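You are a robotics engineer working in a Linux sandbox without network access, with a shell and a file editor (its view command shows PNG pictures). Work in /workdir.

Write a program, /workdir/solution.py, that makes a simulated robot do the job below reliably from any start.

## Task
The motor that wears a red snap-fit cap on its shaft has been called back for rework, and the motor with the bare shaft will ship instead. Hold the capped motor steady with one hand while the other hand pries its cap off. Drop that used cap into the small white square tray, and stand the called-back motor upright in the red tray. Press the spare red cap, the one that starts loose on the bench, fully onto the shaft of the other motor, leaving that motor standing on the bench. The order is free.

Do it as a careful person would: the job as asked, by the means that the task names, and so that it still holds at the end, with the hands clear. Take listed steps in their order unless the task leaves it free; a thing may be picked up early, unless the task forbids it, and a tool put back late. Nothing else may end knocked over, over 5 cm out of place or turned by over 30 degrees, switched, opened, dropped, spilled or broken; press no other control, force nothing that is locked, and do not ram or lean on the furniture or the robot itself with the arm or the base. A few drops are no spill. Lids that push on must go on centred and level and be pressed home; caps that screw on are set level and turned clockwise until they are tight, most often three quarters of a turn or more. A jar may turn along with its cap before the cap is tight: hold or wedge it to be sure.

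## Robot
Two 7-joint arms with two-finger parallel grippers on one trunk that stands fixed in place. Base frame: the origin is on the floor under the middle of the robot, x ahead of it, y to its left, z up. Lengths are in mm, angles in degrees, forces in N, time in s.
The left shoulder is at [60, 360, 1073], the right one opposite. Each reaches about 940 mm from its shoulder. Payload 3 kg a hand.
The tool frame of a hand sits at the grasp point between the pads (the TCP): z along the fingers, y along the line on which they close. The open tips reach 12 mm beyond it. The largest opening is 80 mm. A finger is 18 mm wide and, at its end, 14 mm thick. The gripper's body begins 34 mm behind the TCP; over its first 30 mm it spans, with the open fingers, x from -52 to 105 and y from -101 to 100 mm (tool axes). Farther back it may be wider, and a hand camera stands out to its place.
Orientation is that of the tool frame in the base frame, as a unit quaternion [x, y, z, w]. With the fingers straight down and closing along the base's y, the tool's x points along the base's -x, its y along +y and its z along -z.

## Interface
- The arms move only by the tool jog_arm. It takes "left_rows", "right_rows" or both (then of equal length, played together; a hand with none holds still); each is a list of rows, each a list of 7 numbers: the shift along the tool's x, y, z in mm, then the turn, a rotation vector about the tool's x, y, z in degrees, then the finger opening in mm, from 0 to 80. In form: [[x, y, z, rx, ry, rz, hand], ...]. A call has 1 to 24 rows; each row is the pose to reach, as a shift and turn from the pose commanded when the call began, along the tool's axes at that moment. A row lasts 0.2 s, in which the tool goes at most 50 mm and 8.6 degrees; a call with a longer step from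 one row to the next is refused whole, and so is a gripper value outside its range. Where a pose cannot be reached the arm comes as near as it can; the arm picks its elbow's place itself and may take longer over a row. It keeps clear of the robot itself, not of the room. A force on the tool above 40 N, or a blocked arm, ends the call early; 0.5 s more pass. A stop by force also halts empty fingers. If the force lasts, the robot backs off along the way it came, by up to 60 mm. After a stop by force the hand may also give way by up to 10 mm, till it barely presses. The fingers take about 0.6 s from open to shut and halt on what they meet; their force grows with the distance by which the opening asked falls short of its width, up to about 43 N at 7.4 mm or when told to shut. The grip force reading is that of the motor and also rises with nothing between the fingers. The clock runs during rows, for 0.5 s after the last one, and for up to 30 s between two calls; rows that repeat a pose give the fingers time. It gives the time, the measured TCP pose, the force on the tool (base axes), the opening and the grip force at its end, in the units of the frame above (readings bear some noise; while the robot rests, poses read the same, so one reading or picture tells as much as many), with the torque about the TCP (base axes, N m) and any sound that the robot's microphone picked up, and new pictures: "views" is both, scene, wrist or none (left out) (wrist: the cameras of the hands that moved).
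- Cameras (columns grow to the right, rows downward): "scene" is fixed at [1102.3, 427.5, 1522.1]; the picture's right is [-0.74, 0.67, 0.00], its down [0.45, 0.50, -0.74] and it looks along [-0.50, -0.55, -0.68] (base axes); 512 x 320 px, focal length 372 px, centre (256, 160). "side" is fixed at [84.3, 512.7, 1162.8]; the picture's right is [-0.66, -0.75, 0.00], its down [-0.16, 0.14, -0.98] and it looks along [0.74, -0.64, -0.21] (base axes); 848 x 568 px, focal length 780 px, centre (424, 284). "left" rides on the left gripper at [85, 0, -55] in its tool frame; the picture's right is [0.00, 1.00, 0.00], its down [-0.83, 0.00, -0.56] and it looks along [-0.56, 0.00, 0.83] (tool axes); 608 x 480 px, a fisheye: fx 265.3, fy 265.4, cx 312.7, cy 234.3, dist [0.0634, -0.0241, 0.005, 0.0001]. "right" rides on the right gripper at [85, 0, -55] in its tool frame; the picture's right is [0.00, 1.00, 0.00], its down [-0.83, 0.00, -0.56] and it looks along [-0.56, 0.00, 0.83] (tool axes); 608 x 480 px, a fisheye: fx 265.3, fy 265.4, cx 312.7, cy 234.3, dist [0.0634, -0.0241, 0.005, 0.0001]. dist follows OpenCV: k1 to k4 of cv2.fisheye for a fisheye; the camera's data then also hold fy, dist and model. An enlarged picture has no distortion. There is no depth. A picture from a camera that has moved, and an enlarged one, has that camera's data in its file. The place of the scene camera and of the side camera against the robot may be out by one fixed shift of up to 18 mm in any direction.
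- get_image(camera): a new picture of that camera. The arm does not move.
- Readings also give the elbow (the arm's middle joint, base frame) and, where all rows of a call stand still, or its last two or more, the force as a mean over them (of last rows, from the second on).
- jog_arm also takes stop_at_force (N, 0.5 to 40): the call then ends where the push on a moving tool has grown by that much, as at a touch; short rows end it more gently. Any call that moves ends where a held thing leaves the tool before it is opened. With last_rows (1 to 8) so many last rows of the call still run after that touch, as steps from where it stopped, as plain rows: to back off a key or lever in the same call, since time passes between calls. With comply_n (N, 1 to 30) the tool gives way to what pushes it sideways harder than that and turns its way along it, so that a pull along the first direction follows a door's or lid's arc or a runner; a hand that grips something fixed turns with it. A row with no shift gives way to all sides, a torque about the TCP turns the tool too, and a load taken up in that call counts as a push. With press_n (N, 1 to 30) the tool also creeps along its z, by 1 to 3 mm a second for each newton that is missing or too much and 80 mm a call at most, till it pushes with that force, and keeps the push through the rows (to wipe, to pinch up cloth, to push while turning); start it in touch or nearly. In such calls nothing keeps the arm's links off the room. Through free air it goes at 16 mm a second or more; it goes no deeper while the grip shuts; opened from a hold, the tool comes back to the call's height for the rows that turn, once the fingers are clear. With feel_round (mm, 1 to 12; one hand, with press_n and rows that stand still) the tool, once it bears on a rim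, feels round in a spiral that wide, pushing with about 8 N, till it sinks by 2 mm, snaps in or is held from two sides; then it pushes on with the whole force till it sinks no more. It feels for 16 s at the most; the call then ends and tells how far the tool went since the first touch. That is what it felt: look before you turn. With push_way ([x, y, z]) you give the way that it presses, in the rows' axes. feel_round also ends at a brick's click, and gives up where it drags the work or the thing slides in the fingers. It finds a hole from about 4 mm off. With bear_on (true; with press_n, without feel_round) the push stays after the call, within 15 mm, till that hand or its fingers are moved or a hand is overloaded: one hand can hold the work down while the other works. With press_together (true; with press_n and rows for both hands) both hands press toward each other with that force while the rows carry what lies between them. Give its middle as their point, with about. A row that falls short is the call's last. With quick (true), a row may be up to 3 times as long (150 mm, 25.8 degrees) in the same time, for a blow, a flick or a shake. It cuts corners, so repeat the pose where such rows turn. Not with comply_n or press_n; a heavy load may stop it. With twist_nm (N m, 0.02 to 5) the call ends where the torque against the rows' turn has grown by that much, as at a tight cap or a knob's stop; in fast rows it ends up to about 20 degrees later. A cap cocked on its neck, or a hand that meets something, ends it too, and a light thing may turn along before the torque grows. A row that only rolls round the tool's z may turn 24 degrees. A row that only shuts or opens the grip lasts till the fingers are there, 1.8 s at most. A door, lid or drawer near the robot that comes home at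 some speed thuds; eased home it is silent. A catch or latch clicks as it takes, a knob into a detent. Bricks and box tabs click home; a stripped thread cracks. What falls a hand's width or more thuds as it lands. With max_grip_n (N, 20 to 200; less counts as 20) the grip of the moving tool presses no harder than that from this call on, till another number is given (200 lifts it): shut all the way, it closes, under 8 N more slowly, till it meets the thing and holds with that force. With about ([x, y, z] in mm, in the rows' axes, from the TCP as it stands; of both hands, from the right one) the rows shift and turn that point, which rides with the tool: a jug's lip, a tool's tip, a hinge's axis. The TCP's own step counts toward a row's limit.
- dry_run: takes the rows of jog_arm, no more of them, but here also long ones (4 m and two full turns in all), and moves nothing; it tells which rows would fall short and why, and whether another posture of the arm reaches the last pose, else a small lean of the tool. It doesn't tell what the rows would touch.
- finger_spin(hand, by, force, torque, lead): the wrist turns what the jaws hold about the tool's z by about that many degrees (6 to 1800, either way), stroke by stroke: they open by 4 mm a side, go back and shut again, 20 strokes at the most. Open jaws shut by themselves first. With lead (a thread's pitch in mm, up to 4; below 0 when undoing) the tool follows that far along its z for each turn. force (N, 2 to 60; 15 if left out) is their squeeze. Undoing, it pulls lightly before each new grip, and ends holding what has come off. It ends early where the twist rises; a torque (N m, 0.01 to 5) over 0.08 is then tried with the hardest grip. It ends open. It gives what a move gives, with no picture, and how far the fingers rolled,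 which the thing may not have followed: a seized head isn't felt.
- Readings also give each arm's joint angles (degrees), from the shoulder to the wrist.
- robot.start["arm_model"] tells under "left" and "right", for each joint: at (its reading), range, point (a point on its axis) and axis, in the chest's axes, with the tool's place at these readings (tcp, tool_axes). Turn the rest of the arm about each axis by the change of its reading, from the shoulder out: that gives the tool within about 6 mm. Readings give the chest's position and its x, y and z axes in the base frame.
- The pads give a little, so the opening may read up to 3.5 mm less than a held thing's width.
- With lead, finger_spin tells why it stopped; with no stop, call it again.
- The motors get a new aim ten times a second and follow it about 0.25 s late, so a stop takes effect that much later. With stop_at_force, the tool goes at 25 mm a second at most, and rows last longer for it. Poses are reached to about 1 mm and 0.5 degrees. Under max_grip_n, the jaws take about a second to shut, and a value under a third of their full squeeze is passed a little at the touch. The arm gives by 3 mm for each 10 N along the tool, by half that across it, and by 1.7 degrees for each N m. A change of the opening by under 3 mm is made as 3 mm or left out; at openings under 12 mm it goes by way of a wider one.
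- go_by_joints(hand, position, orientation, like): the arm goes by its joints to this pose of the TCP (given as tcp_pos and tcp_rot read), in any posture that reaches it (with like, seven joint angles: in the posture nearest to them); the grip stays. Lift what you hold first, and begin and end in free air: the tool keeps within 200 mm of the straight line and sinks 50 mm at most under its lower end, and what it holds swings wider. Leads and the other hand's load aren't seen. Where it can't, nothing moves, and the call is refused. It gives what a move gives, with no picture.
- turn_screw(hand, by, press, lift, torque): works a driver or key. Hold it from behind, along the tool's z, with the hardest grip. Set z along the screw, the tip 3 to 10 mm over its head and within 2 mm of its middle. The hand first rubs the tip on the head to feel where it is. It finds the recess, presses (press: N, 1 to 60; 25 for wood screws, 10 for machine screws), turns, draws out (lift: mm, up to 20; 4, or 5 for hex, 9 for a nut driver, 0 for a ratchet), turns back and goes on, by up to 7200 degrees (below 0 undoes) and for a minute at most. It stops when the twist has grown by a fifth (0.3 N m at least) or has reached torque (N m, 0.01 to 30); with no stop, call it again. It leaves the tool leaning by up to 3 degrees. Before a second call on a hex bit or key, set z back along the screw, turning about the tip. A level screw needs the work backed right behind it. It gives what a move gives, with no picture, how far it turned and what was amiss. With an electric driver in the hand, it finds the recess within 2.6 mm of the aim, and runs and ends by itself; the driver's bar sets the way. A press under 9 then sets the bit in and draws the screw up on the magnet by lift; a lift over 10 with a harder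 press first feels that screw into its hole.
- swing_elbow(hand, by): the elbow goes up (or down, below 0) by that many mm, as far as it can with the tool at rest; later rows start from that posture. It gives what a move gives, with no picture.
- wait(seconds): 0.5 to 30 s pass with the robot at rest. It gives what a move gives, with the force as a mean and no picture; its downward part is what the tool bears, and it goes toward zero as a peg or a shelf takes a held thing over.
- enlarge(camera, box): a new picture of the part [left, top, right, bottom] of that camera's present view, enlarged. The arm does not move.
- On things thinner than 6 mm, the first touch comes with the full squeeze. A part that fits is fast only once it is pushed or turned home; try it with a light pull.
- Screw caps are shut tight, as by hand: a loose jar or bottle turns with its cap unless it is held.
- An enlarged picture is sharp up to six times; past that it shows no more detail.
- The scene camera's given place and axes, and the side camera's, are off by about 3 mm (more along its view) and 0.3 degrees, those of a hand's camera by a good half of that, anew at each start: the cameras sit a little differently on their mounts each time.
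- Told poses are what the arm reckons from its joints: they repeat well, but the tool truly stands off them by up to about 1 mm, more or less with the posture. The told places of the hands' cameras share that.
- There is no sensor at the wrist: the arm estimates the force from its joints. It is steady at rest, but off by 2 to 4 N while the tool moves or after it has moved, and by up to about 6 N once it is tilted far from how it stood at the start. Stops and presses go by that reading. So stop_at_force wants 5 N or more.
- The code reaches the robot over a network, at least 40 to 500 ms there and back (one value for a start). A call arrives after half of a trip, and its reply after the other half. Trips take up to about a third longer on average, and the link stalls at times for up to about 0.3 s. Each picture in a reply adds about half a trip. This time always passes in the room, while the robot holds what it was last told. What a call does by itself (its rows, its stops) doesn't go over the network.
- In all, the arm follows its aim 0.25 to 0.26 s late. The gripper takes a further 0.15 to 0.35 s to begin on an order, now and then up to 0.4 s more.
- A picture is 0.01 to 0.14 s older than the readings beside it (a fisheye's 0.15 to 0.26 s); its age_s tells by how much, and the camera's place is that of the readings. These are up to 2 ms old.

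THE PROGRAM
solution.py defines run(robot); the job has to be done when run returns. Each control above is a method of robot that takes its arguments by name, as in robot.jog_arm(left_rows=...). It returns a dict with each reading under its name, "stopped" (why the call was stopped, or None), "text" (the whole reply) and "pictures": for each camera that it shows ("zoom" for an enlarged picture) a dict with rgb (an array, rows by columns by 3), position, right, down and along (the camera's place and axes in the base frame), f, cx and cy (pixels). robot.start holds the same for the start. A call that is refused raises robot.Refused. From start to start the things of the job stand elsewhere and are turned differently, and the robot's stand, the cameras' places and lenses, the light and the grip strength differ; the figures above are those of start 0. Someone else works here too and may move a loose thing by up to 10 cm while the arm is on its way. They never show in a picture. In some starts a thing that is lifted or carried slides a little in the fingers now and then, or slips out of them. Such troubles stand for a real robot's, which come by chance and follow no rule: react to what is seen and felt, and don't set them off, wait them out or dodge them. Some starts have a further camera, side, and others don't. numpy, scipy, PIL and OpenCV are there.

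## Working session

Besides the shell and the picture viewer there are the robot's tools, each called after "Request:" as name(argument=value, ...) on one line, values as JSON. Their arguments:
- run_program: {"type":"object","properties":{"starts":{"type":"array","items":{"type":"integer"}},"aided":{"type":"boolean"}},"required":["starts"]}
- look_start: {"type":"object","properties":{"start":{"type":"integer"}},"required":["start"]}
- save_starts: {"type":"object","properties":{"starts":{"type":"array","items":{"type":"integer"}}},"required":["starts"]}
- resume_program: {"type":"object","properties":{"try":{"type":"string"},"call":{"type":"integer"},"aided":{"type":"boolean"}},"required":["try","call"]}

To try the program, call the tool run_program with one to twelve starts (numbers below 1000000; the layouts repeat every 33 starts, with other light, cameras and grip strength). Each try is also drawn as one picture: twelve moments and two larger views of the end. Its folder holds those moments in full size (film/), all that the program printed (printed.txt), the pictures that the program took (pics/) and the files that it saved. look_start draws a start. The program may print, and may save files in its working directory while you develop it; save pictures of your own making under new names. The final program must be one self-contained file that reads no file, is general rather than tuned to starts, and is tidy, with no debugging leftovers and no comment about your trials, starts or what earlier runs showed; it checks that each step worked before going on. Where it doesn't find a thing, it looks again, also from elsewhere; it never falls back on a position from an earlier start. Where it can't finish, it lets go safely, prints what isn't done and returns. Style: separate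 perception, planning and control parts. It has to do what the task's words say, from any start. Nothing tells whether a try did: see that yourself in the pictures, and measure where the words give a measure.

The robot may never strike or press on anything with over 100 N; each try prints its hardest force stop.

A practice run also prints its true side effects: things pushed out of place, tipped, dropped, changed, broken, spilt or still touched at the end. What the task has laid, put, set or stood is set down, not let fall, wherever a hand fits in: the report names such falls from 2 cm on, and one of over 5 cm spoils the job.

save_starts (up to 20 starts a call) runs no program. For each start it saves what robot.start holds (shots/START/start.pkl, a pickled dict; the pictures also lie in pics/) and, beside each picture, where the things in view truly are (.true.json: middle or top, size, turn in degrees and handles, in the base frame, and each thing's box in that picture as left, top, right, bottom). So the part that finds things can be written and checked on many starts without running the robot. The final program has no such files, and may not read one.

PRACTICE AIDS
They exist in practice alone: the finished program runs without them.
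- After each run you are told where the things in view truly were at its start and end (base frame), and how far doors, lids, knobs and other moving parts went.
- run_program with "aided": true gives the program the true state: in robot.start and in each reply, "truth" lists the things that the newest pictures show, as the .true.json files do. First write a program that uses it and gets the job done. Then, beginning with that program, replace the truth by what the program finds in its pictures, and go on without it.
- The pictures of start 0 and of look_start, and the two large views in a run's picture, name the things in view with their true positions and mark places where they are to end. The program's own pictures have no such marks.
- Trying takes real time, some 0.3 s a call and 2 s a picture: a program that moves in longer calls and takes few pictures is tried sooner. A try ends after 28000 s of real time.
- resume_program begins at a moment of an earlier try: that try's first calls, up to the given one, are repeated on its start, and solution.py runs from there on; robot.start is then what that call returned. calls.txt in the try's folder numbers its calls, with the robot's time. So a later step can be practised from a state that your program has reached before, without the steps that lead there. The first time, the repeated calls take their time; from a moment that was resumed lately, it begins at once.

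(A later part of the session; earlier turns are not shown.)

```bash
cd /workdir && cat build.sh && wc -l src/*.py && cat src/a_head.py src/b1_shapes.py src/b2_view.py
```

```text
cd /workdir; (cat src/*.py dev/trace.py; echo; cat $* /dev/null) > solution.py; python -c "import solution"
  128 src/a_head.py
  213 src/b1_shapes.py
  257 src/b2_view.py
  206 src/b3_scene.py
  112 src/b4_stock.py
  176 src/c_robot.py
  151 src/d1_motion.py
  321 src/d2_plans.py
  125 src/e_control.py
  378 src/f_job.py
 2067 total
"""Swap the shaft caps of two motors with two hands.

One hand holds the capped motor while the other pulls its cap off. The used cap
goes into the white tray, the motor into the red tray, and the spare cap is
pressed onto the other motor.

Parts: geometry, perception, robot model, planning, control, and the job itself.
Lengths are in mm, angles in degrees, forces in N.
"""
import itertools
from collections import defaultdict
from dataclasses import dataclass, replace
from functools import cached_property, partial
from typing import Callable

import cv2
import numpy as np
from scipy import ndimage
from scipy.spatial.distance import cdist
from scipy.spatial.transform import Rotation

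HANDS = ("left", "right")
OTHER = {"left": "right", "right": "left"}
UP = np.array([0.0, 0.0, 1.0])


class Setback(Exception):
    """A step did not work; the job takes stock and tries again."""


# =============================================================================
# Geometry
# =============================================================================

def unit(v):
    return v / (np.linalg.norm(v, axis=-1, keepdims=True) + 1e-12)


def turn(axis, degrees):
    """Rotation matrices about one unit axis, for one angle or many."""
    x, y, z = axis
    cross = np.array([[0, -z, y], [z, 0, -x], [-y, x, 0]])
    angle = np.radians(np.asarray(degrees, float))[..., None, None]
    return np.eye(3) + np.sin(angle) * cross + (1 - np.cos(angle)) * (cross @ cross)


def from_rotvec(degrees):
    return Rotation.from_rotvec(degrees, degrees=True).as_matrix()


def to_rotvec(matrix):
    return Rotation.from_matrix(matrix).as_rotvec(degrees=True)


def heading(degrees):
    return np.array([np.cos(np.radians(degrees)), np.sin(np.radians(degrees)), 0.0])


def azimuth(v):
    return np.degrees(np.arctan2(v[..., 1], v[..., 0]))


def wrap(degrees, period=360.0):
    return (degrees + period / 2) % period - period / 2


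def lattice(*axes):
    """All combinations of the values on the axes, one point a row."""
    return np.stack(np.meshgrid(*axes, indexing="ij"), -1).reshape(-1, len(axes)).astype(float)


@dataclass(frozen=True, eq=False)
class Pose:
    p: np.ndarray
    R: np.ndarray

    def __matmul__(self, other):
        return Pose(self.p + self.R @ other.p, self.R @ other.R)

    def inverse(self):
        return Pose(-self.p @ self.R, self.R.T)

    def to_world(self, points):
        return np.asarray(points, float) @ self.R.T + self.p

    def to_local(self, points):
        return (points - self.p) @ self.R

    def shifted(self, shift):
        return Pose(self.p + shift, self.R)

    def gap(self, other):
        """Distance and angle to another pose."""
        return np.linalg.norm(other.p - self.p), np.linalg.norm(to_rotvec(self.R.T @ other.R))

    def steps_to(self, other, mm, degrees):
        """Even steps to another pose, which is the last of them."""
        distance, angle = self.gap(other)
        count = int(max(distance / mm, angle / degrees)) + 1
        swing = to_rotvec(self.R.T @ other.R)
        return [Pose(self.p + s * (other.p - self.p), self.R @ from_rotvec(s * swing))
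                for s in np.arange(1, count + 1) / count]


def steps_along(poses, mm, degrees):
    return [step for a, b in zip(poses, poses[1:]) for step in a.steps_to(b, mm, degrees)]


def tool_axes(toward, lean, camera_ahead):
    """Fingers that close level and lean from straight down toward an azimuth."""
    down = np.diag([1.0, -1.0, -1.0] if camera_ahead else [-1.0, 1.0, -1.0])
    return turn(UP, toward) @ turn((0, 1, 0), -lean) @ down


def box_distance(points, low, high, rounding=0.0):
    """Signed distance to a box whose edges are rounded."""
    low, high = np.asarray(low, float), np.asarray(high, float)
    d = np.abs(points - (low + high) / 2) - (high - low) / 2 + rounding
    return np.linalg.norm(np.maximum(d, 0), axis=-1) + np.minimum(d.max(-1), 0) - rounding


def prism_distance(points, half_x, half_y, corner, bottom, top):
    """Signed distance to an upright prism over a rectangle with round corners."""
    side = box_distance(points[..., :2], (-half_x, -half_y), (half_x, half_y), corner)
    ends = np.maximum(bottom - points[..., 2], points[..., 2] - top)
    return np.hypot(np.maximum(side, 0), np.maximum(ends, 0)) + np.minimum(np.maximum(side, ends), 0)


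# =============================================================================
# Shapes of the things; each has its origin in the middle of its foot
# =============================================================================

MOTOR_HALF, MOTOR_TOP, SHAFT_TOP = 30.0, 84.0, 111.6
CAP_RADIUS, CAP_LENGTH = 8.7, 24.2
CAP_SEAT = 91.4          # height of a seated cap's mouth over the motor's foot
TRAY_FLOOR, TRAY_RIM = 4.0, 12.0


def circle(radius, centre=(0.0, 0.0), count=24):
    angle = np.arange(count) * 2 * np.pi / count
    return radius * np.stack([np.cos(angle), np.sin(angle)], 1) + centre


def round_square(half):
    ring = circle(1.0)
    return half * np.sign(ring) * np.abs(ring) ** 0.4


def rectangle(half_x, half_y, centre=(0.0, 0.0)):
    return np.array([[1, 1], [-1, 1], [-1, -1], [1, -1]]) * [half_x, half_y] + np.array(centre)


class Solid:
    """A convex part between a lower and an upper outline, with a colour class."""

    def __init__(self, lower, upper, bottom, top, colour):
        self.colour = colour
        self.lower = np.column_stack([lower, np.full(len(lower), bottom)])
        self.upper = np.column_stack([upper, np.full(len(upper), top)])
        sides = unit(np.cross(np.roll(self.lower, -1, 0) - self.lower, self.upper - self.lower))
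        self.normals = np.vstack([sides, -UP, UP])
        self.offsets = np.r_[np.sum(sides * self.lower, 1), -bottom, top]

    def edges(self, eye):
        """Start and end points of the rims and outlines that face the eye."""
        facing = self.normals @ eye > self.offsets
        side = facing[:-2]
        low, high, outline = side | facing[-2], side | facing[-1], side != np.roll(side, 1)
        starts = np.vstack([self.lower[low], self.upper[high], self.lower[outline]])
        ends = np.vstack([np.roll(self.lower, -1, 0)[low], np.roll(self.upper, -1, 0)[high], self.upper[outline]])
        return starts, ends

    def entry(self, eye, rays):
        """How many ray lengths from the eye each ray enters; infinity where it misses."""
        slope = rays @ self.normals.T
        at = (self.offsets - self.normals @ eye) / np.where(slope == 0, 1e-12, slope)
        enter = np.where(slope < 0, at, 0).max(1)
        leave = np.where(slope >= 0, at, np.inf).min(1)
        return np.where(enter < leave, enter, np.inf)


@dataclass(frozen=True, eq=False)
class Rest:
    """A way to lie on the bench, and the outlines that it shows from above at one level."""
    pose: Pose
    symmetry: float
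    level: float
    colour: str
    outlines: tuple


@dataclass(frozen=True, eq=False)
class Shape:
    solids: tuple
    prisms: tuple      # its bulk, as arguments of prism_distance
    rests: tuple
    height: float
    hollow: tuple = None

    @property
    def width(self):
        return 2 * self.prisms[0][1]

    def distance(self, points):
        bulk = np.min([prism_distance(points, *prism) for prism in self.prisms], 0)
        if self.hollow is None:
            return bulk
        return np.maximum(bulk, -prism_distance(points, *self.hollow, 0, TRAY_FLOOR, 1e4))

    def entry(self, eye, rays):
        return np.array([solid.entry(eye, rays) for solid in self.solids])

    def edge_points(self, eye, pitch):
        """Points on the edges that the eye sees, with the edges' directions."""
        starts, ends = (np.vstack(part) for part in zip(*(solid.edges(eye) for solid in self.solids)))
        runs = ends - starts
        stops = np.r_[0, np.cumsum(np.linalg.norm(np.cross(runs, unit(starts - eye)), axis=1))]
        marks = np.arange(pitch / 2, stops[-1], pitch)
        index = np.searchsorted(stops, marks) - 1
        points = starts[index] + runs[index] * ((marks - stops[index]) / np.diff(stops)[index])[:, None]
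        rays = points - eye
        open_ = self.entry(eye, rays).min(0) > 1 - 1.0 / np.linalg.norm(rays, axis=1)
        return points[open_], unit(runs[index][open_])

    @cached_property
    def balls(self):
        """Small balls over the surface, for the clearance of a carried thing."""
        rings = []
        for half_x, half_y, corner, bottom, top in self.prisms:
            ring = circle(half_x - 2, count=8) if corner == half_x else round_square(1.0) * [half_x, half_y]
            for z in np.linspace(bottom + 2, top - 2, int((top - bottom) / 22) + 2):
                rings.append(np.column_stack([ring, np.tile([z, 2.0], (len(ring), 1))]))
        return np.vstack(rings)


UPRIGHT = Pose(np.zeros(3), np.eye(3))


def on_side(length, radius):
    return Pose(np.array([-length / 2, 0.0, radius]), turn((0, 1, 0), 90))


def upside_down(height):
    return Pose(height * UP, turn((0, 1, 0), 180))


def column(outline, bottom, top, colour):
    return Solid(outline, outline, bottom, top, colour)


def cap_solid(mouth):
    return Solid(circle(CAP_RADIUS), circle(7.9), mouth, mouth + CAP_LENGTH, "red")


def motor_shape(capped):
    body = round_square(MOTOR_HALF)
    solids = [column(round_square(MOTOR_HALF - 0.3), 0, 74, "dark"),
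              column(body, 74, MOTOR_TOP - 1, "any"),
              Solid(body, round_square(MOTOR_HALF - 1), MOTOR_TOP - 1, MOTOR_TOP, "pale"),
              Solid(circle(15.9), circle(15.2), MOTOR_TOP, MOTOR_TOP + 2.6, "pale"),
              cap_solid(CAP_SEAT) if capped else column(circle(3.9), MOTOR_TOP + 3, SHAFT_TOP - 0.6, "any")]
    solids += [column(circle(3.4, at, 8), MOTOR_TOP, MOTOR_TOP + 0.5, "any") for at in rectangle(21.5, 21.5)]
    tip = (CAP_RADIUS,) * 3 + (MOTOR_TOP, CAP_SEAT + CAP_LENGTH) if capped else (4, 4, 4, MOTOR_TOP, SHAFT_TOP)
    rests = (Rest(UPRIGHT, 90, MOTOR_TOP, "pale", (round_square(MOTOR_HALF),)),
             Rest(on_side(MOTOR_TOP, MOTOR_HALF), 360, 48, "dark", (rectangle(37, 29, (-5, 0)),)))
    return Shape(tuple(solids), ((MOTOR_HALF, MOTOR_HALF, 12, 0, MOTOR_TOP), tip), rests, MOTOR_TOP)


def tray_shape(half_x, half_y, height, colour):
    hollow = (half_x - TRAY_RIM, half_y - TRAY_RIM)
    body = rectangle(half_x - 8, half_y - 8)
    solids = (column(body, 0, height - 9, colour),
              column(rectangle(half_x, half_y), height - 9, height, colour),
              column(rectangle(*hollow), height, height + 0.01, colour))
    symmetry = 90 if half_x == half_y else 180
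    rests = (Rest(UPRIGHT, symmetry, height, colour, (rectangle(half_x, half_y), rectangle(*hollow))),
             Rest(upside_down(height), symmetry, height, colour, (body,)))
    return Shape(solids, ((half_x, half_y, 0, 0, height),), rests, height, hollow)


BARE_MOTOR, CAPPED_MOTOR = motor_shape(False), motor_shape(True)
RED_TRAY, WHITE_TRAY = tray_shape(100, 75, 45, "red"), tray_shape(60, 60, 40, "pale")
CAP = Shape((cap_solid(0), column(circle(4.3), -0.01, 0, "red")), ((CAP_RADIUS,) * 3 + (0, CAP_LENGTH),),
            (Rest(UPRIGHT, 1, 16, "red", (circle(8.5),)),
             Rest(on_side(CAP_LENGTH, 8), 360, 8, "red", (rectangle(12.5, 8),)),
             Rest(upside_down(CAP_LENGTH), 1, 16, "red", (circle(8.5),))), CAP_LENGTH)


@dataclass(frozen=True, eq=False)
class Thing:
    shape: Shape
    pose: Pose

    @property
    def middle(self):
        return self.pose.to_world([0, 0, self.shape.height / 2])

    @property
    def axis(self):
        return self.pose.R[:, 2]

    @property
    def upright(self):
        return self.axis[2] > 0.97

    def at(self, pose):
        return Thing(self.shape, pose)

    def end_for_end(self):
        """The thing with its main part in the same place, but pointing the other way."""
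        return self.at(self.pose @ upside_down(self.shape.solids[0].upper[0, 2]))

    def distance(self, points):
        return self.shape.distance(self.pose.to_local(points))

    def twins(self):
        """The poses about its own axis in which it looks the same."""
        step = max(self.shape.rests[0].symmetry, 10)
        return [Pose(self.pose.p, self.pose.R @ swing) for swing in turn(UP, np.arange(0, 360, step))]

    def is_off(self, earlier):
        """Whether it has moved by more than the cameras' errors explain."""
        turned = min(twin.gap(earlier.pose)[1] for twin in self.twins())
        return np.linalg.norm(self.middle - earlier.middle) > 7 or turned > 10

    def to_hollow(self, points):
        """How far the points are beside the inside of this tray."""
        return box_distance(self.pose.to_local(points)[..., :2], np.negative(self.shape.hollow), self.shape.hollow)

    def contains(self, other):
        """Whether this tray has the other thing within its walls."""
        return self.upright and self.to_hollow(other.middle) < 0

    def settled(self, z):
        """The thing as it comes to rest when it is let go on a surface at height z."""
        rest = min(self.shape.rests, key=lambda rest: abs(rest.pose.R[2, 2] - self.axis[2])).pose
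        level = np.abs(rest.R[2]).argmin() if abs(rest.R[2, 2]) > 0.5 else 2
        yaw = azimuth(self.pose.R[:, level]) - azimuth(rest.R[:, level])
        return self.at(Pose(np.r_[self.middle[:2], z], turn(UP, yaw)) @ rest)


# =============================================================================
# Perception
# =============================================================================

def ramp(value, zero, one):
    return np.clip((value - zero) / (one - zero), 0, 1)


def sample(image, uv):
    """Bilinear values of a picture at pixel positions of any array shape."""
    flat = uv.reshape(-1, 2).astype(np.float32)
    padded = np.resize(flat, (len(flat) // 1024 + 1, 1024, 2))
    values = cv2.remap(image, padded, None, cv2.INTER_LINEAR, borderMode=cv2.BORDER_REPLICATE)
    return values.reshape((-1,) + image.shape[2:])[:len(flat)].reshape(uv.shape[:-1] + image.shape[2:])


def tones_of(rgb):
    """Brightness on a scale on which edges in the shade count as much as edges in the light."""
    return 16 * np.sqrt(np.float32(rgb) + 10)


class View:
    """One picture: its camera, its colour classes, and what the robot hides in it."""

    STRIDE = 4
    FISHEYE_LIMIT = np.radians(62)

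    def __init__(self, picture, robot_balls):
        self.rgb = np.ascontiguousarray(picture["rgb"], np.uint8)
        self.size = np.array(self.rgb.shape[1::-1])
        axes = np.column_stack([picture["right"], picture["down"], picture["along"]])
        self.camera = Pose(np.array(picture["position"], float), axes)
        self.eye = self.camera.p
        self.focal = np.array([picture["f"], picture.get("fy", picture["f"])])
        self.centre = np.array([picture["cx"], picture["cy"]]) - 0.5
        self.bend = np.array(picture["dist"]) if picture.get("model") == "fisheye" else None
        self.robot_balls = robot_balls

    def _bent(self, angle):
        return angle * np.polyval(np.r_[self.bend[::-1], 1], angle ** 2)

    def project(self, points):
        """Pixel positions; far outside the picture for points outside the lens's field."""
        local = self.camera.to_local(points)
        if self.bend is None:
            scale, inside = 1 / np.maximum(local[..., 2], 1), local[..., 2] > 1
        else:
            off_axis = np.hypot(local[..., 0], local[..., 1]) + 1e-9
            angle = np.arctan2(off_axis, local[..., 2])
            scale, inside = self._bent(angle) / off_axis, angle < self.FISHEYE_LIMIT
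        return np.where(inside[..., None], self.centre + self.focal * local[..., :2] * scale[..., None], -1e3)

    def rays(self, uv):
        plane = (uv - self.centre) / self.focal
        if self.bend is not None:
            radius = np.linalg.norm(plane, axis=-1, keepdims=True) + 1e-9
            angles = np.linspace(0, 1.5, 150)
            plane = plane * np.tan(np.interp(radius, self._bent(angles), angles)) / radius
        return unit(np.concatenate([plane, np.ones(plane.shape[:-1] + (1,))], -1)) @ self.camera.R.T

    def mm_per_pixel(self, point):
        return np.linalg.norm(point - self.eye) / self.focal[0]

    @cached_property
    def _robot_depth(self):
        columns, rows = (np.arange(self.STRIDE / 2, n + self.STRIDE, self.STRIDE) for n in self.size)
        rays = self.rays(lattice(columns, rows)).astype(np.float32)
        depth = np.full(len(rays), np.inf, np.float32)
        for *centre, radius in self.robot_balls:
            offset = (centre - self.eye).astype(np.float32)
            radius += 1.0 if radius < 5 else 3.0
            if np.linalg.norm(offset) > radius + 15:
                along = rays @ offset
                hit = (along > 0) & (offset @ offset - along ** 2 < radius ** 2)
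                depth[hit] = np.minimum(depth[hit], along[hit])
        return depth.reshape(len(columns), len(rows))

    def locate(self, points):
        """Pixel positions of the points, and which are in the picture and not behind the robot."""
        uv = self.project(points)
        inside = ((uv > 2) & (uv < self.size - 3)).all(-1)
        cell = (np.clip(uv, 0, self.size - 1) / self.STRIDE).astype(int)
        nearer = np.linalg.norm(points - self.eye, axis=-1) < self._robot_depth[cell[..., 0], cell[..., 1]]
        return uv, inside & nearer

    @cached_property
    def _white(self):
        """A hand camera has the white gripper along its lower edge; else the brightest greys serve."""
        if self.bend is not None:
            width, height = self.size
            return np.median(self.rgb[height - 40:height - 10, width // 2 - 60:width // 2 + 60], (0, 1))
        pixels = self.rgb[::3, ::3].reshape(-1, 3)
        greys = pixels[pixels.min(1) > np.maximum(0.75 * pixels.max(1), 120)]
        return np.median(greys, 0) if len(greys) > 200 else np.full(3, 170.0)

    @cached_property
    def colours(self):
        """How well each pixel fits each colour class, from 0 to 1."""
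        log = np.log((cv2.GaussianBlur(np.float32(self.rgb), (0, 0), 0.8) + 6) / np.float32(self._white + 6))
        over_red, over_blue, light = log[..., 1] - log[..., 0], log[..., 1] - log[..., 2], log.max(-1)
        tint = float(np.median(np.r_[over_blue[(over_red > 0.17) & (over_blue > 0.05)], np.full(500, 0.25)]))
        green = ramp(over_red, 0.08, 0.2) * ramp(over_blue, 0.25 * tint, 0.55 * tint)
        red = ramp(-over_red, 0.55, 0.9)
        brown = ramp(-over_red, 0.02, 0.12) * ramp(over_blue, 0.1, 0.2) * (1 - red)
        grey = ramp(np.abs(over_red + 0.02), 0.24, 0.12) * ramp(np.abs(over_blue - 0.02), 0.26, 0.15)
        black = ramp(light, -0.8, -1.1) * ramp(np.abs(over_red - 0.05), 0.4, 0.2)
        dark = np.maximum(black, 0.8 * grey * ramp(light, -0.2, -0.5)) * (1 - green)
        return {"green": green, "red": red, "brown": brown, "pale": grey * ramp(light, -1.15, -0.85), "dark": dark,
                "any": np.full((2, 2), 0.7, np.float32)}

    @cached_property
    def gradients(self):
        tones = cv2.GaussianBlur(tones_of(self.rgb), (0, 0), 1.2 if self.bend is None else 0.7)
        return [cv2.Sobel(tones, cv2.CV_32F, *order, scale=1 / 8) for order in ((1, 0), (0, 1))]


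def unhidden(view, points, others):
    """Which points none of the other things hides from the camera."""
    free = np.ones(len(points), bool)
    for other in others:
        eye = other.pose.to_local(view.eye)
        entry = other.shape.entry(eye, other.pose.to_local(points) - eye).min(0)
        hidden = entry < 0.99
        if other.shape.hollow and other.upright and hidden.any():
            at = eye + np.where(hidden, entry, 0)[:, None] * (other.pose.to_local(points) - eye)
            hidden &= (np.abs(at[:, :2]) > other.shape.hollow).any(1)
        free &= ~hidden
    return free


def match_edges(thing, view, reach, others):
    """For points on the thing's edges: the offset in mm to the picture's edge, and its strength.

    Also gives the points, and the direction in space along which each offset counts.
    """
    scale = view.mm_per_pixel(thing.middle)
    pitch = max(1.5 * scale, thing.shape.prisms[0][0] / 25)
    local, runs = thing.shape.edge_points(thing.pose.to_local(view.eye), pitch)
    points, runs = thing.pose.to_world(local), runs @ thing.pose.R.T
    keep = view.locate(points)[1] & unhidden(view, points, others)
    points, runs = points[keep], runs[keep]
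    across = unit(np.cross(runs, points - view.eye))
    uv = view.project(points)
    along = unit(view.project(points + 0.1 * runs) - uv)
    normal = along[:, ::-1] * [-1, 1]
    pixels_per_mm = 10 * np.sum((view.project(points + 0.1 * across) - uv) * normal, 1)
    offsets = np.linspace(-1, 1, 25) * max(reach, 2.5 * scale)
    probes = uv[:, None] + (pixels_per_mm[:, None] * offsets)[..., None] * normal[:, None]
    dx, dy = (sample(g, probes) for g in view.gradients)
    crossing, lengthwise = (np.linalg.norm(dx * d[:, None, :1] + dy * d[:, None, 1:], axis=-1) for d in (normal, along))
    before, here, after = crossing[:, :-2], crossing[:, 1:-1], crossing[:, 2:]
    peak = (here >= before) & (here > after) & (here > 1.5 * lengthwise[:, 1:-1])
    merit = peak * np.sqrt(here) * (1 - 0.6 * np.abs(offsets[1:-1]) / offsets[-1])
    best = (np.arange(len(points)), merit.argmax(1))
    between = (before - after)[best] / np.minimum(2 * (before - 2 * here + after)[best], -1e-6)
    offset = offsets[1:-1][best[1]] + np.clip(between, -0.5, 0.5) * (offsets[1] - offsets[0])
    return offset, peak[best] * ramp(here[best], 1.0, 5.0), points, across


ON_BENCH = (30.0, 30.0, 0.01, 0.01, 0.01, 20.0)    # how far a fit may shift and turn a thing
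ANY_HEIGHT = (30.0, 30.0, 10.0, 0.01, 0.01, 20.0)
IN_FINGERS = (5.0, 0.5, 5.0, 0.3, 8.0, 0.3)


def fit(thing, views, freedom=ON_BENCH, reach=5.0, others=(), axes=np.eye(3)):
    """Move the thing, along and about the given axes, till its edges lie on the pictures' edges."""
    freedom, moved = np.array(freedom), np.zeros(6)
    for search in np.geomspace(reach, 0.7, 9):
        normal, pull = np.diag(1 / freedom ** 2), -moved / freedom ** 2
        if thing.shape is CAP:    # it is round, so it is not turned about its axis
            normal[3:, 3:] += 1e4 * np.outer(thing.axis @ axes, thing.axis @ axes)
        middle = thing.middle
        for view in views:
            offset, strength, points, across = match_edges(thing, view, search, others)
            spread = max(0.4 * search, view.mm_per_pixel(middle))
            weight = strength / (spread ** 2 + offset ** 2) / 4
            effect = np.hstack([across @ axes, np.radians(np.cross(points - middle, across)) @ axes])
            normal += effect.T @ (effect * weight[:, None])
            pull += effect.T @ (weight * offset)
        step = np.linalg.solve(normal, pull)
        moved += step
        swing = from_rotvec(axes @ step[3:])
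        thing = thing.at(Pose(middle + axes @ step[:3] + swing @ (thing.pose.p - middle), swing @ thing.pose.R))
    return thing


def colour_match(thing, view, others):
    """Sums and counts of the class values on the thing, and of its main class just beside it."""
    prism = thing.shape.prisms[0]
    radius = 1.25 * np.linalg.norm([prism[0], prism[1], prism[4] / 2])
    sight = unit(thing.middle - view.eye)
    across = unit(np.cross(sight, [0.6, 0.8, 0.0]))
    steps = np.linspace(-radius, radius, 36)
    rays = thing.middle + lattice(steps, steps) @ [across, np.cross(sight, across)] - view.eye
    entries = thing.shape.entry(thing.pose.to_local(view.eye), rays @ thing.pose.R)
    on = np.isfinite(entries.min(0))
    points = view.eye + rays * np.where(on, entries.min(0), 1.0)[:, None]
    uv, seen = view.locate(points)
    seen &= unhidden(view, points, others)
    values = np.array([sample(view.colours[solid.colour], uv) for solid in thing.shape.solids])
    beside = ndimage.binary_dilation(on.reshape(36, 36), iterations=3).ravel() & ~on
    beside &= (points + 200 * unit(rays))[:, 2] < thing.middle[2] - prism[0]    # not the far background
    inside = values[entries.argmin(0), np.arange(len(rays))][on & seen]
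    outside = sample(view.colours[thing.shape.rests[0].colour], uv)[beside & seen]
    return np.array([inside.sum(), len(inside), outside.sum(), len(outside), (on & seen).sum() / max(on.sum(), 1)])


@dataclass(frozen=True)
class Evidence:
    edges: float     # share of the edges that the pictures show
    colour: float    # how far the colours agree, on the thing and beside it
    seen: float      # how much of the thing is in sight, summed over the pictures

    @property
    def score(self):
        return self.edges * max(self.colour, 0.0) * min(self.seen / 0.3, 1.0)


def evidence(thing, views, others=()):
    hits, sums = [np.zeros(1)], np.zeros(5)
    for view in views:
        slack = max(1.0, 1.6 * view.mm_per_pixel(thing.middle))
        offset, strength, _, _ = match_edges(thing, view, 2 * slack, others)
        hits.append(strength * ramp(np.abs(offset), 1.3 * slack, 0.7 * slack))
        sums += colour_match(thing, view, others)
    colour = sums[0] / max(sums[1], 1) - 0.7 * sums[2] / max(sums[3], 150)
    return Evidence(np.concatenate(hits).mean(), colour, sums[4])


def snugness(thing, view, others=()):
    """The share of the thing's edges that lie within a fraction of a millimetre of the picture's."""
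    offset, strength, _, _ = match_edges(thing, view, 1.0, others)
    return np.sum(strength * ramp(np.abs(offset), 0.7, 0.2)) / max(len(offset), 1)


def finger_shape(opening):
    """The two fingertips in the tool's frame."""
    solids = []
    for side in (-1, 1):
        def section(half_x, inner, outer):
            return rectangle(half_x, (outer - inner) / 2, (0, side * (opening + inner + outer) / 2))
        solids += [column(section(8.8, 0, 10), -4.2, 10.8, "dark"),
                   column(section(8.8, 10, 14.5), -4.2, 10.8, "pale"),
                   Solid(section(10.5, 17, 25.5), section(9, 7.3, 15.8), -21.2, -4.2, "pale")]
    return Shape(tuple(solids), ((9, 9, 0, -5, 10),), (), 0.0)


def mount_error(picture, tool, opening):
    """How far a hand camera truly sits from its told place, judged by the fingers; in tool axes."""
    view = View(picture, np.zeros((0, 4)))
    tries = []
    for shift in lattice([-2.5, 0, 2.5], [-2.5, 0, 2.5], [0]) @ view.camera.R.T:
        fingers = fit(Thing(finger_shape(opening), tool.shifted(shift)), [view], (5, 5, 5, 0.01, 0.01, 0.01), 2.5)
        tries.append((snugness(fingers, view), -tool.to_local(fingers.pose.p)))
    return max(tries, key=lambda found: found[0])[1]
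```

```bash
cd /workdir && cat src/b3_scene.py src/b4_stock.py
```

```text
class Grid:
    """Square cells over a part of the room, seen from above."""

    def __init__(self, low, high, cell):
        self.low, self.cell = np.array(low, float), cell
        self.xy = np.stack(np.meshgrid(*(np.arange(a, b, cell) for a, b in zip(low, high)), indexing="ij"), -1)

    def at_height(self, z):
        return np.dstack([self.xy, np.full(self.xy.shape[:2], z)])

    def read(self, values, points):
        index = np.moveaxis((points[..., :2] - self.low) / self.cell, -1, 0)
        return ndimage.map_coordinates(values, index.reshape(2, -1), order=1).reshape(points.shape[:-1])

    def colour(self, views, z, name):
        """A colour class on a level plane: its value and whether it is seen, for each view."""
        located = [view.locate(self.at_height(z)) for view in views]
        seen = np.array([seen for _, seen in located])
        return seen * np.array([sample(view.colours[name], uv) for view, (uv, _) in zip(views, located)]), seen


ROOM = ((0.0, -1300.0), (1250.0, 1300.0))


def rough_bench_height(views, below):
    """The level at which the pictures agree best on where the green mat is."""
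    grid = Grid(*ROOM, 12.0)

    def discord(z):
        green, seen = grid.colour(views, z, "green")
        count = np.maximum(seen.sum(0), 1)
        mean = green.sum(0) / count
        return np.sum(seen * (green - mean) ** 2) / max(np.sum(mean * (count - 1)), 1e-6) + (mean.sum() < 500)

    return min(np.arange(below - 450, below - 120, 5.0), key=discord)


class Bench:
    """The bench's height and extent, its bare mat, and the cartons and devices that stand about."""

    CELL, LAYERS = 10.0, 25

    def __init__(self, views, z):
        self.views, self.z = views, z
        self.grid = Grid(*ROOM, self.CELL)
        green, seen = self.grid.colour(views, z, "green")
        share = green.sum(0) / np.maximum(seen.sum(0), 1)
        labels, count = ndimage.label(ndimage.binary_opening(share > 0.6))
        if not count:
            raise Setback("the bench is not in sight")
        sizes = np.bincount(labels.ravel())[1:]
        mat = np.isin(labels, 1 + np.flatnonzero(sizes > 0.1 * sizes.max()))
        hull = cv2.convexHull(np.argwhere(mat)[:, ::-1].astype(np.int32))
        top = cv2.fillConvexPoly(np.zeros(mat.shape, np.uint8), hull, 1) > 0
        self.to_edge = self.CELL * (ndimage.distance_transform_edt(top) - ndimage.distance_transform_edt(~top))
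        self.bare = top & (share > 0.3)

    def region(self, margin):
        cells = self.grid.xy[self.to_edge > -margin]
        return cells.min(0), cells.max(0)

    def inset(self, points):
        """How far inside the bench's edge the points are."""
        return self.grid.read(self.to_edge, points)

    @property
    def _next_door(self):
        """The cells beside and behind the mat, where the devices of the next tables may stand."""
        depths = (self.grid.xy @ heading(toward)[:2] for toward in range(-80, 81, 2))
        depth = max(depths, key=lambda depth: depth[self.to_edge > 0].min())
        return (self.to_edge < -130) & (depth > depth[self.to_edge > 0].min() + 130)

    @cached_property
    def _to_foreign(self):
        masks = [cv2.dilate(cv2.medianBlur(view.colours["brown"], 5), np.ones((7, 7))) for view in self.views]
        near = self.to_edge > -400
        filled = np.zeros(near.shape + (self.LAYERS + 12,), bool)
        for layer in range(2, self.LAYERS):
            points = self.grid.at_height(self.z + layer * self.CELL)[near]
            located = [view.locate(points) for view in self.views]
            votes = sum(seen * (sample(mask, uv) > 0.5) for mask, (uv, seen) in zip(masks, located))
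            filled[near, layer] = (votes >= 2) & (votes >= 0.79 * sum(seen for _, seen in located))
        feet = ndimage.binary_opening(filled[..., 2:6].all(-1) & ~self.bare)
        overhang = ndimage.distance_transform_edt(~feet) * self.CELL
        flaps = 10 + 70 * ramp(np.arange(filled.shape[2]) * self.CELL, 110, 160)
        filled &= overhang[..., None] <= flaps
        filled[self._next_door, :17] = True
        return (ndimage.distance_transform_edt(~filled) * self.CELL).astype(np.float32)

    def to_foreign(self, points):
        """Distance to the nearest carton or device."""
        index = (points - np.r_[self.grid.low, self.z]).reshape(-1, 3).T / self.CELL
        return ndimage.map_coordinates(self._to_foreign, index, order=1, mode="nearest").reshape(points.shape[:-1])


def plan_view(views, grid, z, colour):
    """The views laid over each other on a level plane: edge direction (two channels) and a colour class."""
    total, weights = 0.0, 1e-3
    points = grid.at_height(z)
    for view in views:
        uv, seen = view.locate(points)
        tones = tones_of(sample(view.rgb, uv))
        dx, dy = (cv2.Sobel(tones, cv2.CV_32F, *order, scale=1 / 8) for order in ((0, 1), (1, 0)))
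        power = np.sum(dx * dx + dy * dy, -1) + 150
        layers = [np.sum(dx * dx - dy * dy, -1) / power, np.sum(2 * dx * dy, -1) / power,
                  sample(view.colours[colour], uv)]
        weight = ndimage.binary_erosion(seen) * unit(view.eye - points)[..., 2] ** 3
        total, weights = total + weight * np.array(layers), weights + weight
    return (total / weights).astype(np.float32)


def bench_height(views, below):
    """The level at which the flat things on the mat fall on each other in all views."""
    bench = Bench(views, rough_bench_height(views, below))
    grid = Grid(*bench.region(30), 4.0)
    on_mat = bench.inset(grid.at_height(bench.z)) > -30
    levels = bench.z + np.arange(-28, 13, 2.0)
    sharpness = np.array([np.sum(plan_view(views, grid, z, "green")[:2, on_mat] ** 2) for z in levels])
    return levels[np.argmax(sharpness - np.linspace(sharpness[0], sharpness[-1], len(levels)))]


def stencil(rest, yaw, cell):
    """Kernels that answer to a thing's outlines and colour in a plan view."""
    half = int((np.linalg.norm(rest.outlines[0], axis=1).max() + 12) / cell) + 1
    kernels = np.zeros((3, 2 * half + 1, 2 * half + 1), np.float32)
    outlines = [outline @ turn(UP, yaw)[:2, :2].T / cell + half for outline in rest.outlines]
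    starts = np.vstack(outlines)
    runs = np.vstack([np.roll(outline, -1, 0) for outline in outlines]) - starts
    stops = np.r_[0, np.cumsum(np.linalg.norm(runs, axis=1))]
    marks = np.arange(0.1, stops[-1], 0.3)
    index = np.searchsorted(stops, marks) - 1
    points = starts[index] + unit(runs[index]) * (marks - stops[index])[:, None]
    angle = 2 * np.radians(azimuth(runs[index]))
    for kernel, value in zip(kernels, (-np.cos(angle), -np.sin(angle))):
        np.add.at(kernel, tuple(np.rint(points).astype(int).T), value / len(marks))
    corners = np.rint(16 * outlines[0][:, ::-1]).astype(np.int32)
    inside = cv2.fillConvexPoly(np.zeros(kernels.shape[1:], np.uint8), corners, 1, shift=4) > 0
    beside = ndimage.binary_dilation(inside, iterations=int(10 / cell)) & ~inside
    kernels[2] = inside / inside.sum() - 0.6 * beside / beside.sum()
    return kernels


def proposals(rest, views, region, z, allowed, count):
    """The likeliest poses of a thing that lies in this way on a surface at height z."""
    radius = np.linalg.norm(rest.outlines[0], axis=1).max()
    grid = Grid(*region, float(np.clip(radius / 15, 2.0, 4.0)))
    layers = plan_view(views, grid, z + rest.level, rest.colour)
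    yaws = np.arange(0, rest.symmetry, np.degrees(1.8 * grid.cell / radius))
    best, best_yaw = np.full(layers.shape[1:], -1.0), np.zeros(layers.shape[1:])
    for yaw in yaws:
        answer = sum(cv2.filter2D(layer, -1, kernel, borderType=cv2.BORDER_CONSTANT)
                     for layer, kernel in zip(layers, stencil(rest, yaw, grid.cell)))
        best_yaw[answer > best] = yaw
        best = np.maximum(best, answer)
    peaks = np.argwhere((best == ndimage.maximum_filter(best, int(radius / grid.cell) | 1)) & (best > 0.4))
    peaks = sorted(map(tuple, peaks), key=lambda peak: -best[peak])
    spots = [Pose(np.r_[grid.xy[peak], z], turn(UP, best_yaw[peak])) for peak in peaks]
    return [spot @ rest.pose for spot in spots if allowed(spot.p)][:count]


def seated_cap(motor):
    return Thing(CAP, motor.pose.shifted(CAP_SEAT * motor.axis))


def is_motor(shape):
    return shape in (BARE_MOTOR, CAPPED_MOTOR)


def is_stowed(thing, others):
    return any(other.shape.hollow and other.contains(thing) for other in others)


def hole_vote(cap, view, others):
    """Above zero if the view shows a hole where the cap should have its mouth, below zero if it shows none."""
    facing = -cap.axis @ unit(view.eye - cap.pose.p)
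    brightness = []
    for radius in (2.0, 6.2):
        ring = cap.pose.to_world(np.pad(circle(radius), ((0, 0), (0, 1))))
        uv, seen = view.locate(ring)
        seen &= unhidden(view, ring, others)
        if facing < 0.25 or seen.mean() < 0.5:
            return 0.0
        brightness.append(np.median(sample(view.rgb, uv)[seen, 0]) + 6.0)
    pixels = 8 * facing / view.mm_per_pixel(cap.middle)
    return np.clip(pixels - 2, 0, 20) * np.clip(np.log(brightness[1] / brightness[0]) - 0.15, -0.15, 0.3)


def way_round_vote(cap, view, others):
    """How much the view speaks for a cap that lies this way round: by its hole, and from close by its taper."""
    side_on = view.mm_per_pixel(cap.middle) < 0.3 and abs(cap.axis @ unit(view.eye - cap.middle)) < 0.6
    taper = snugness(fit(cap, [view], reach=1.5, others=others), view, others) if side_on else 0.0
    return hole_vote(cap, view, others) + 10 * taper


def with_true_ends(thing, views, others=()):
    """The thing as the pictures show its ends: a motor capped or bare, a cap with its mouth this way or that."""
    if is_motor(thing.shape):
        capped = evidence(seated_cap(thing), views, others).colour > 0.42
        return Thing(CAPPED_MOTOR if capped else BARE_MOTOR, thing.pose)
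    if thing.shape is CAP:
        turned = thing.end_for_end()
        if sum(way_round_vote(turned, view, others) - way_round_vote(thing, view, others) for view in views) > 0.6:
            return turned
    return thing


GOOD_MATCH, SURE_MATCH = 0.25, 0.45
SHAPES = {"tray": RED_TRAY, "rework": CAPPED_MOTOR, "shipping": BARE_MOTOR, "cup": WHITE_TRAY, "spare": CAP, "used": CAP}
LOOKALIKES = (("tray",), ("rework", "shipping"), ("cup",), ("spare", "used"))
WEARER = {"used": "rework", "spare": "shipping"}


def find(shape, views, region, levels, allowed, others, freedom):
    """The things of this shape that lie in a region on one of these levels, best first."""
    found = []
    for z, rest in itertools.product(levels, shape.rests):
        guesses = [Thing(shape, pose) for pose in proposals(rest, views, region, z, allowed, 4)]
        for thing in guesses + [guess.end_for_end() for guess in guesses if is_motor(shape) and not guess.upright]:
            if is_stowed(thing, others):
                thing = thing.at(thing.pose.shifted(TRAY_FLOOR * UP))
            thing = fit(with_true_ends(thing, views, others), views, freedom, others=others)
            thing = with_true_ends(thing, views, others)
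            if all(other.distance(thing.middle) > 3 for other in others):
                found.append((evidence(thing, views, others).score * (1.0 if thing.upright else 0.9), thing))
    chosen = []
    for score, thing in sorted(found, key=lambda match: -match[0]):
        if score > GOOD_MATCH and all(other.distance(thing.middle) > 0.6 * shape.prisms[0][0] for other in chosen):
            chosen.append(thing)
    return chosen


def all_but(things, name):
    return [thing for other, thing in things.items() if other != name]


def is_worn(name, things):
    return WEARER.get(name) in things and things[WEARER[name]].shape is CAPPED_MOTOR


def unaccounted(things):
    return [name for name in SHAPES if name not in things and not is_worn(name, things)]


def name_things(names, found, known):
    """Tell lookalikes apart by where they were last, or at first sight by their shape."""
    def misfit(name, thing):
        if name in known:
            return np.sqrt(np.linalg.norm(thing.middle - known[name].middle)) + 20 * (thing.shape is not known[name].shape)
        return 30.0 if thing.shape is SHAPES[name] else np.inf

    found = found[:len(names)]
    order = min(itertools.permutations(names, len(found)), key=lambda order: sum(map(misfit, order, found)))
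    return {name: thing for name, thing in zip(order, found) if misfit(name, thing) < np.inf}


def take_stock(views, bench, known, within_reach):
    """The things that views of the whole bench show, by name."""
    things = {}
    for name, thing in known.items():
        others = all_but(known, name)
        thing = fit(with_true_ends(thing, views, others), views, ANY_HEIGHT, others=others)
        if evidence(thing, views, others).score > SURE_MATCH:
            things[name] = thing

    def allowed(foot):
        if foot[2] > bench.z + MOTOR_HALF:
            return any(abs(thing.distance(foot)) < 6 for thing in things.values())
        return bench.inset(foot) > -40 and within_reach(foot)

    for names in LOOKALIKES:
        missing = [name for name in unaccounted(things) if name in names]
        if missing:
            shape = SHAPES[missing[0]]
            levels = bench.z + np.array([0, RED_TRAY.height - 2, MOTOR_TOP] if shape is CAP and known else [0])
            found = find(shape, views, bench.region(110), levels, allowed, list(things.values()), ANY_HEIGHT)
            things.update(name_things(missing, found, known))
    return things


def track(name, view, things, bench):
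    """A known thing as one view shows it, at its place or near it; None if it does not show."""
    thing, others = things[name], all_but(things, name)
    here = fit(thing, [view], others=others)
    if evidence(here, [view], others).score > SURE_MATCH and not here.is_off(thing):
        return here
    region = (thing.middle[:2] - 240, thing.middle[:2] + 240)
    found = find(thing.shape, [view], region, (bench.z,),
                 lambda foot: np.linalg.norm(foot[:2] - thing.middle[:2]) < 130, others, ON_BENCH)
    nearby = [here, fit(thing, [view], ANY_HEIGHT, others=others)]
    scored = [(evidence(match, [view], others).score - 0.1 * (match in found), match) for match in nearby + found[:1]]
    score, best = max(scored, key=lambda match: match[0])
    return thing.at(best.pose) if score > GOOD_MATCH else None


def in_sight(name, view, things):
    return evidence(things[name], [view], all_but(things, name)).seen > 0.6


def in_plain_sight(name, view, things):
    sight = view.eye - things[name].middle
    steep_enough = np.hypot(*sight[:2]) < min(120 + 1.5 * sight[2], 450)
    return steep_enough and not is_stowed(things[name], all_but(things, name)) and in_sight(name, view, things)


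def find_in_fingers(believed, view, axes):
    """A held thing as the view shows it; between the pads of a tool with these axes it can only slide or swing."""
    middle, tries = believed.middle, []
    for x, z, swing in sorted(lattice([0, -6, 6], [0, -7, 7], [0, -18, 18]), key=np.count_nonzero):
        R = turn(axes[:, 1], swing)
        guess = believed.at(Pose(middle + axes @ [x, 0, z] + R @ (believed.pose.p - middle), R @ believed.pose.R))
        thing = fit(guess, [view], IN_FINGERS, 3.0, axes=axes)
        tries.append((evidence(thing, [view]).edges, thing))
        if tries[-1][0] > 0.75:
            break
    edges, thing = max(tries, key=lambda match: match[0])
    return thing if edges > 0.35 else None
```

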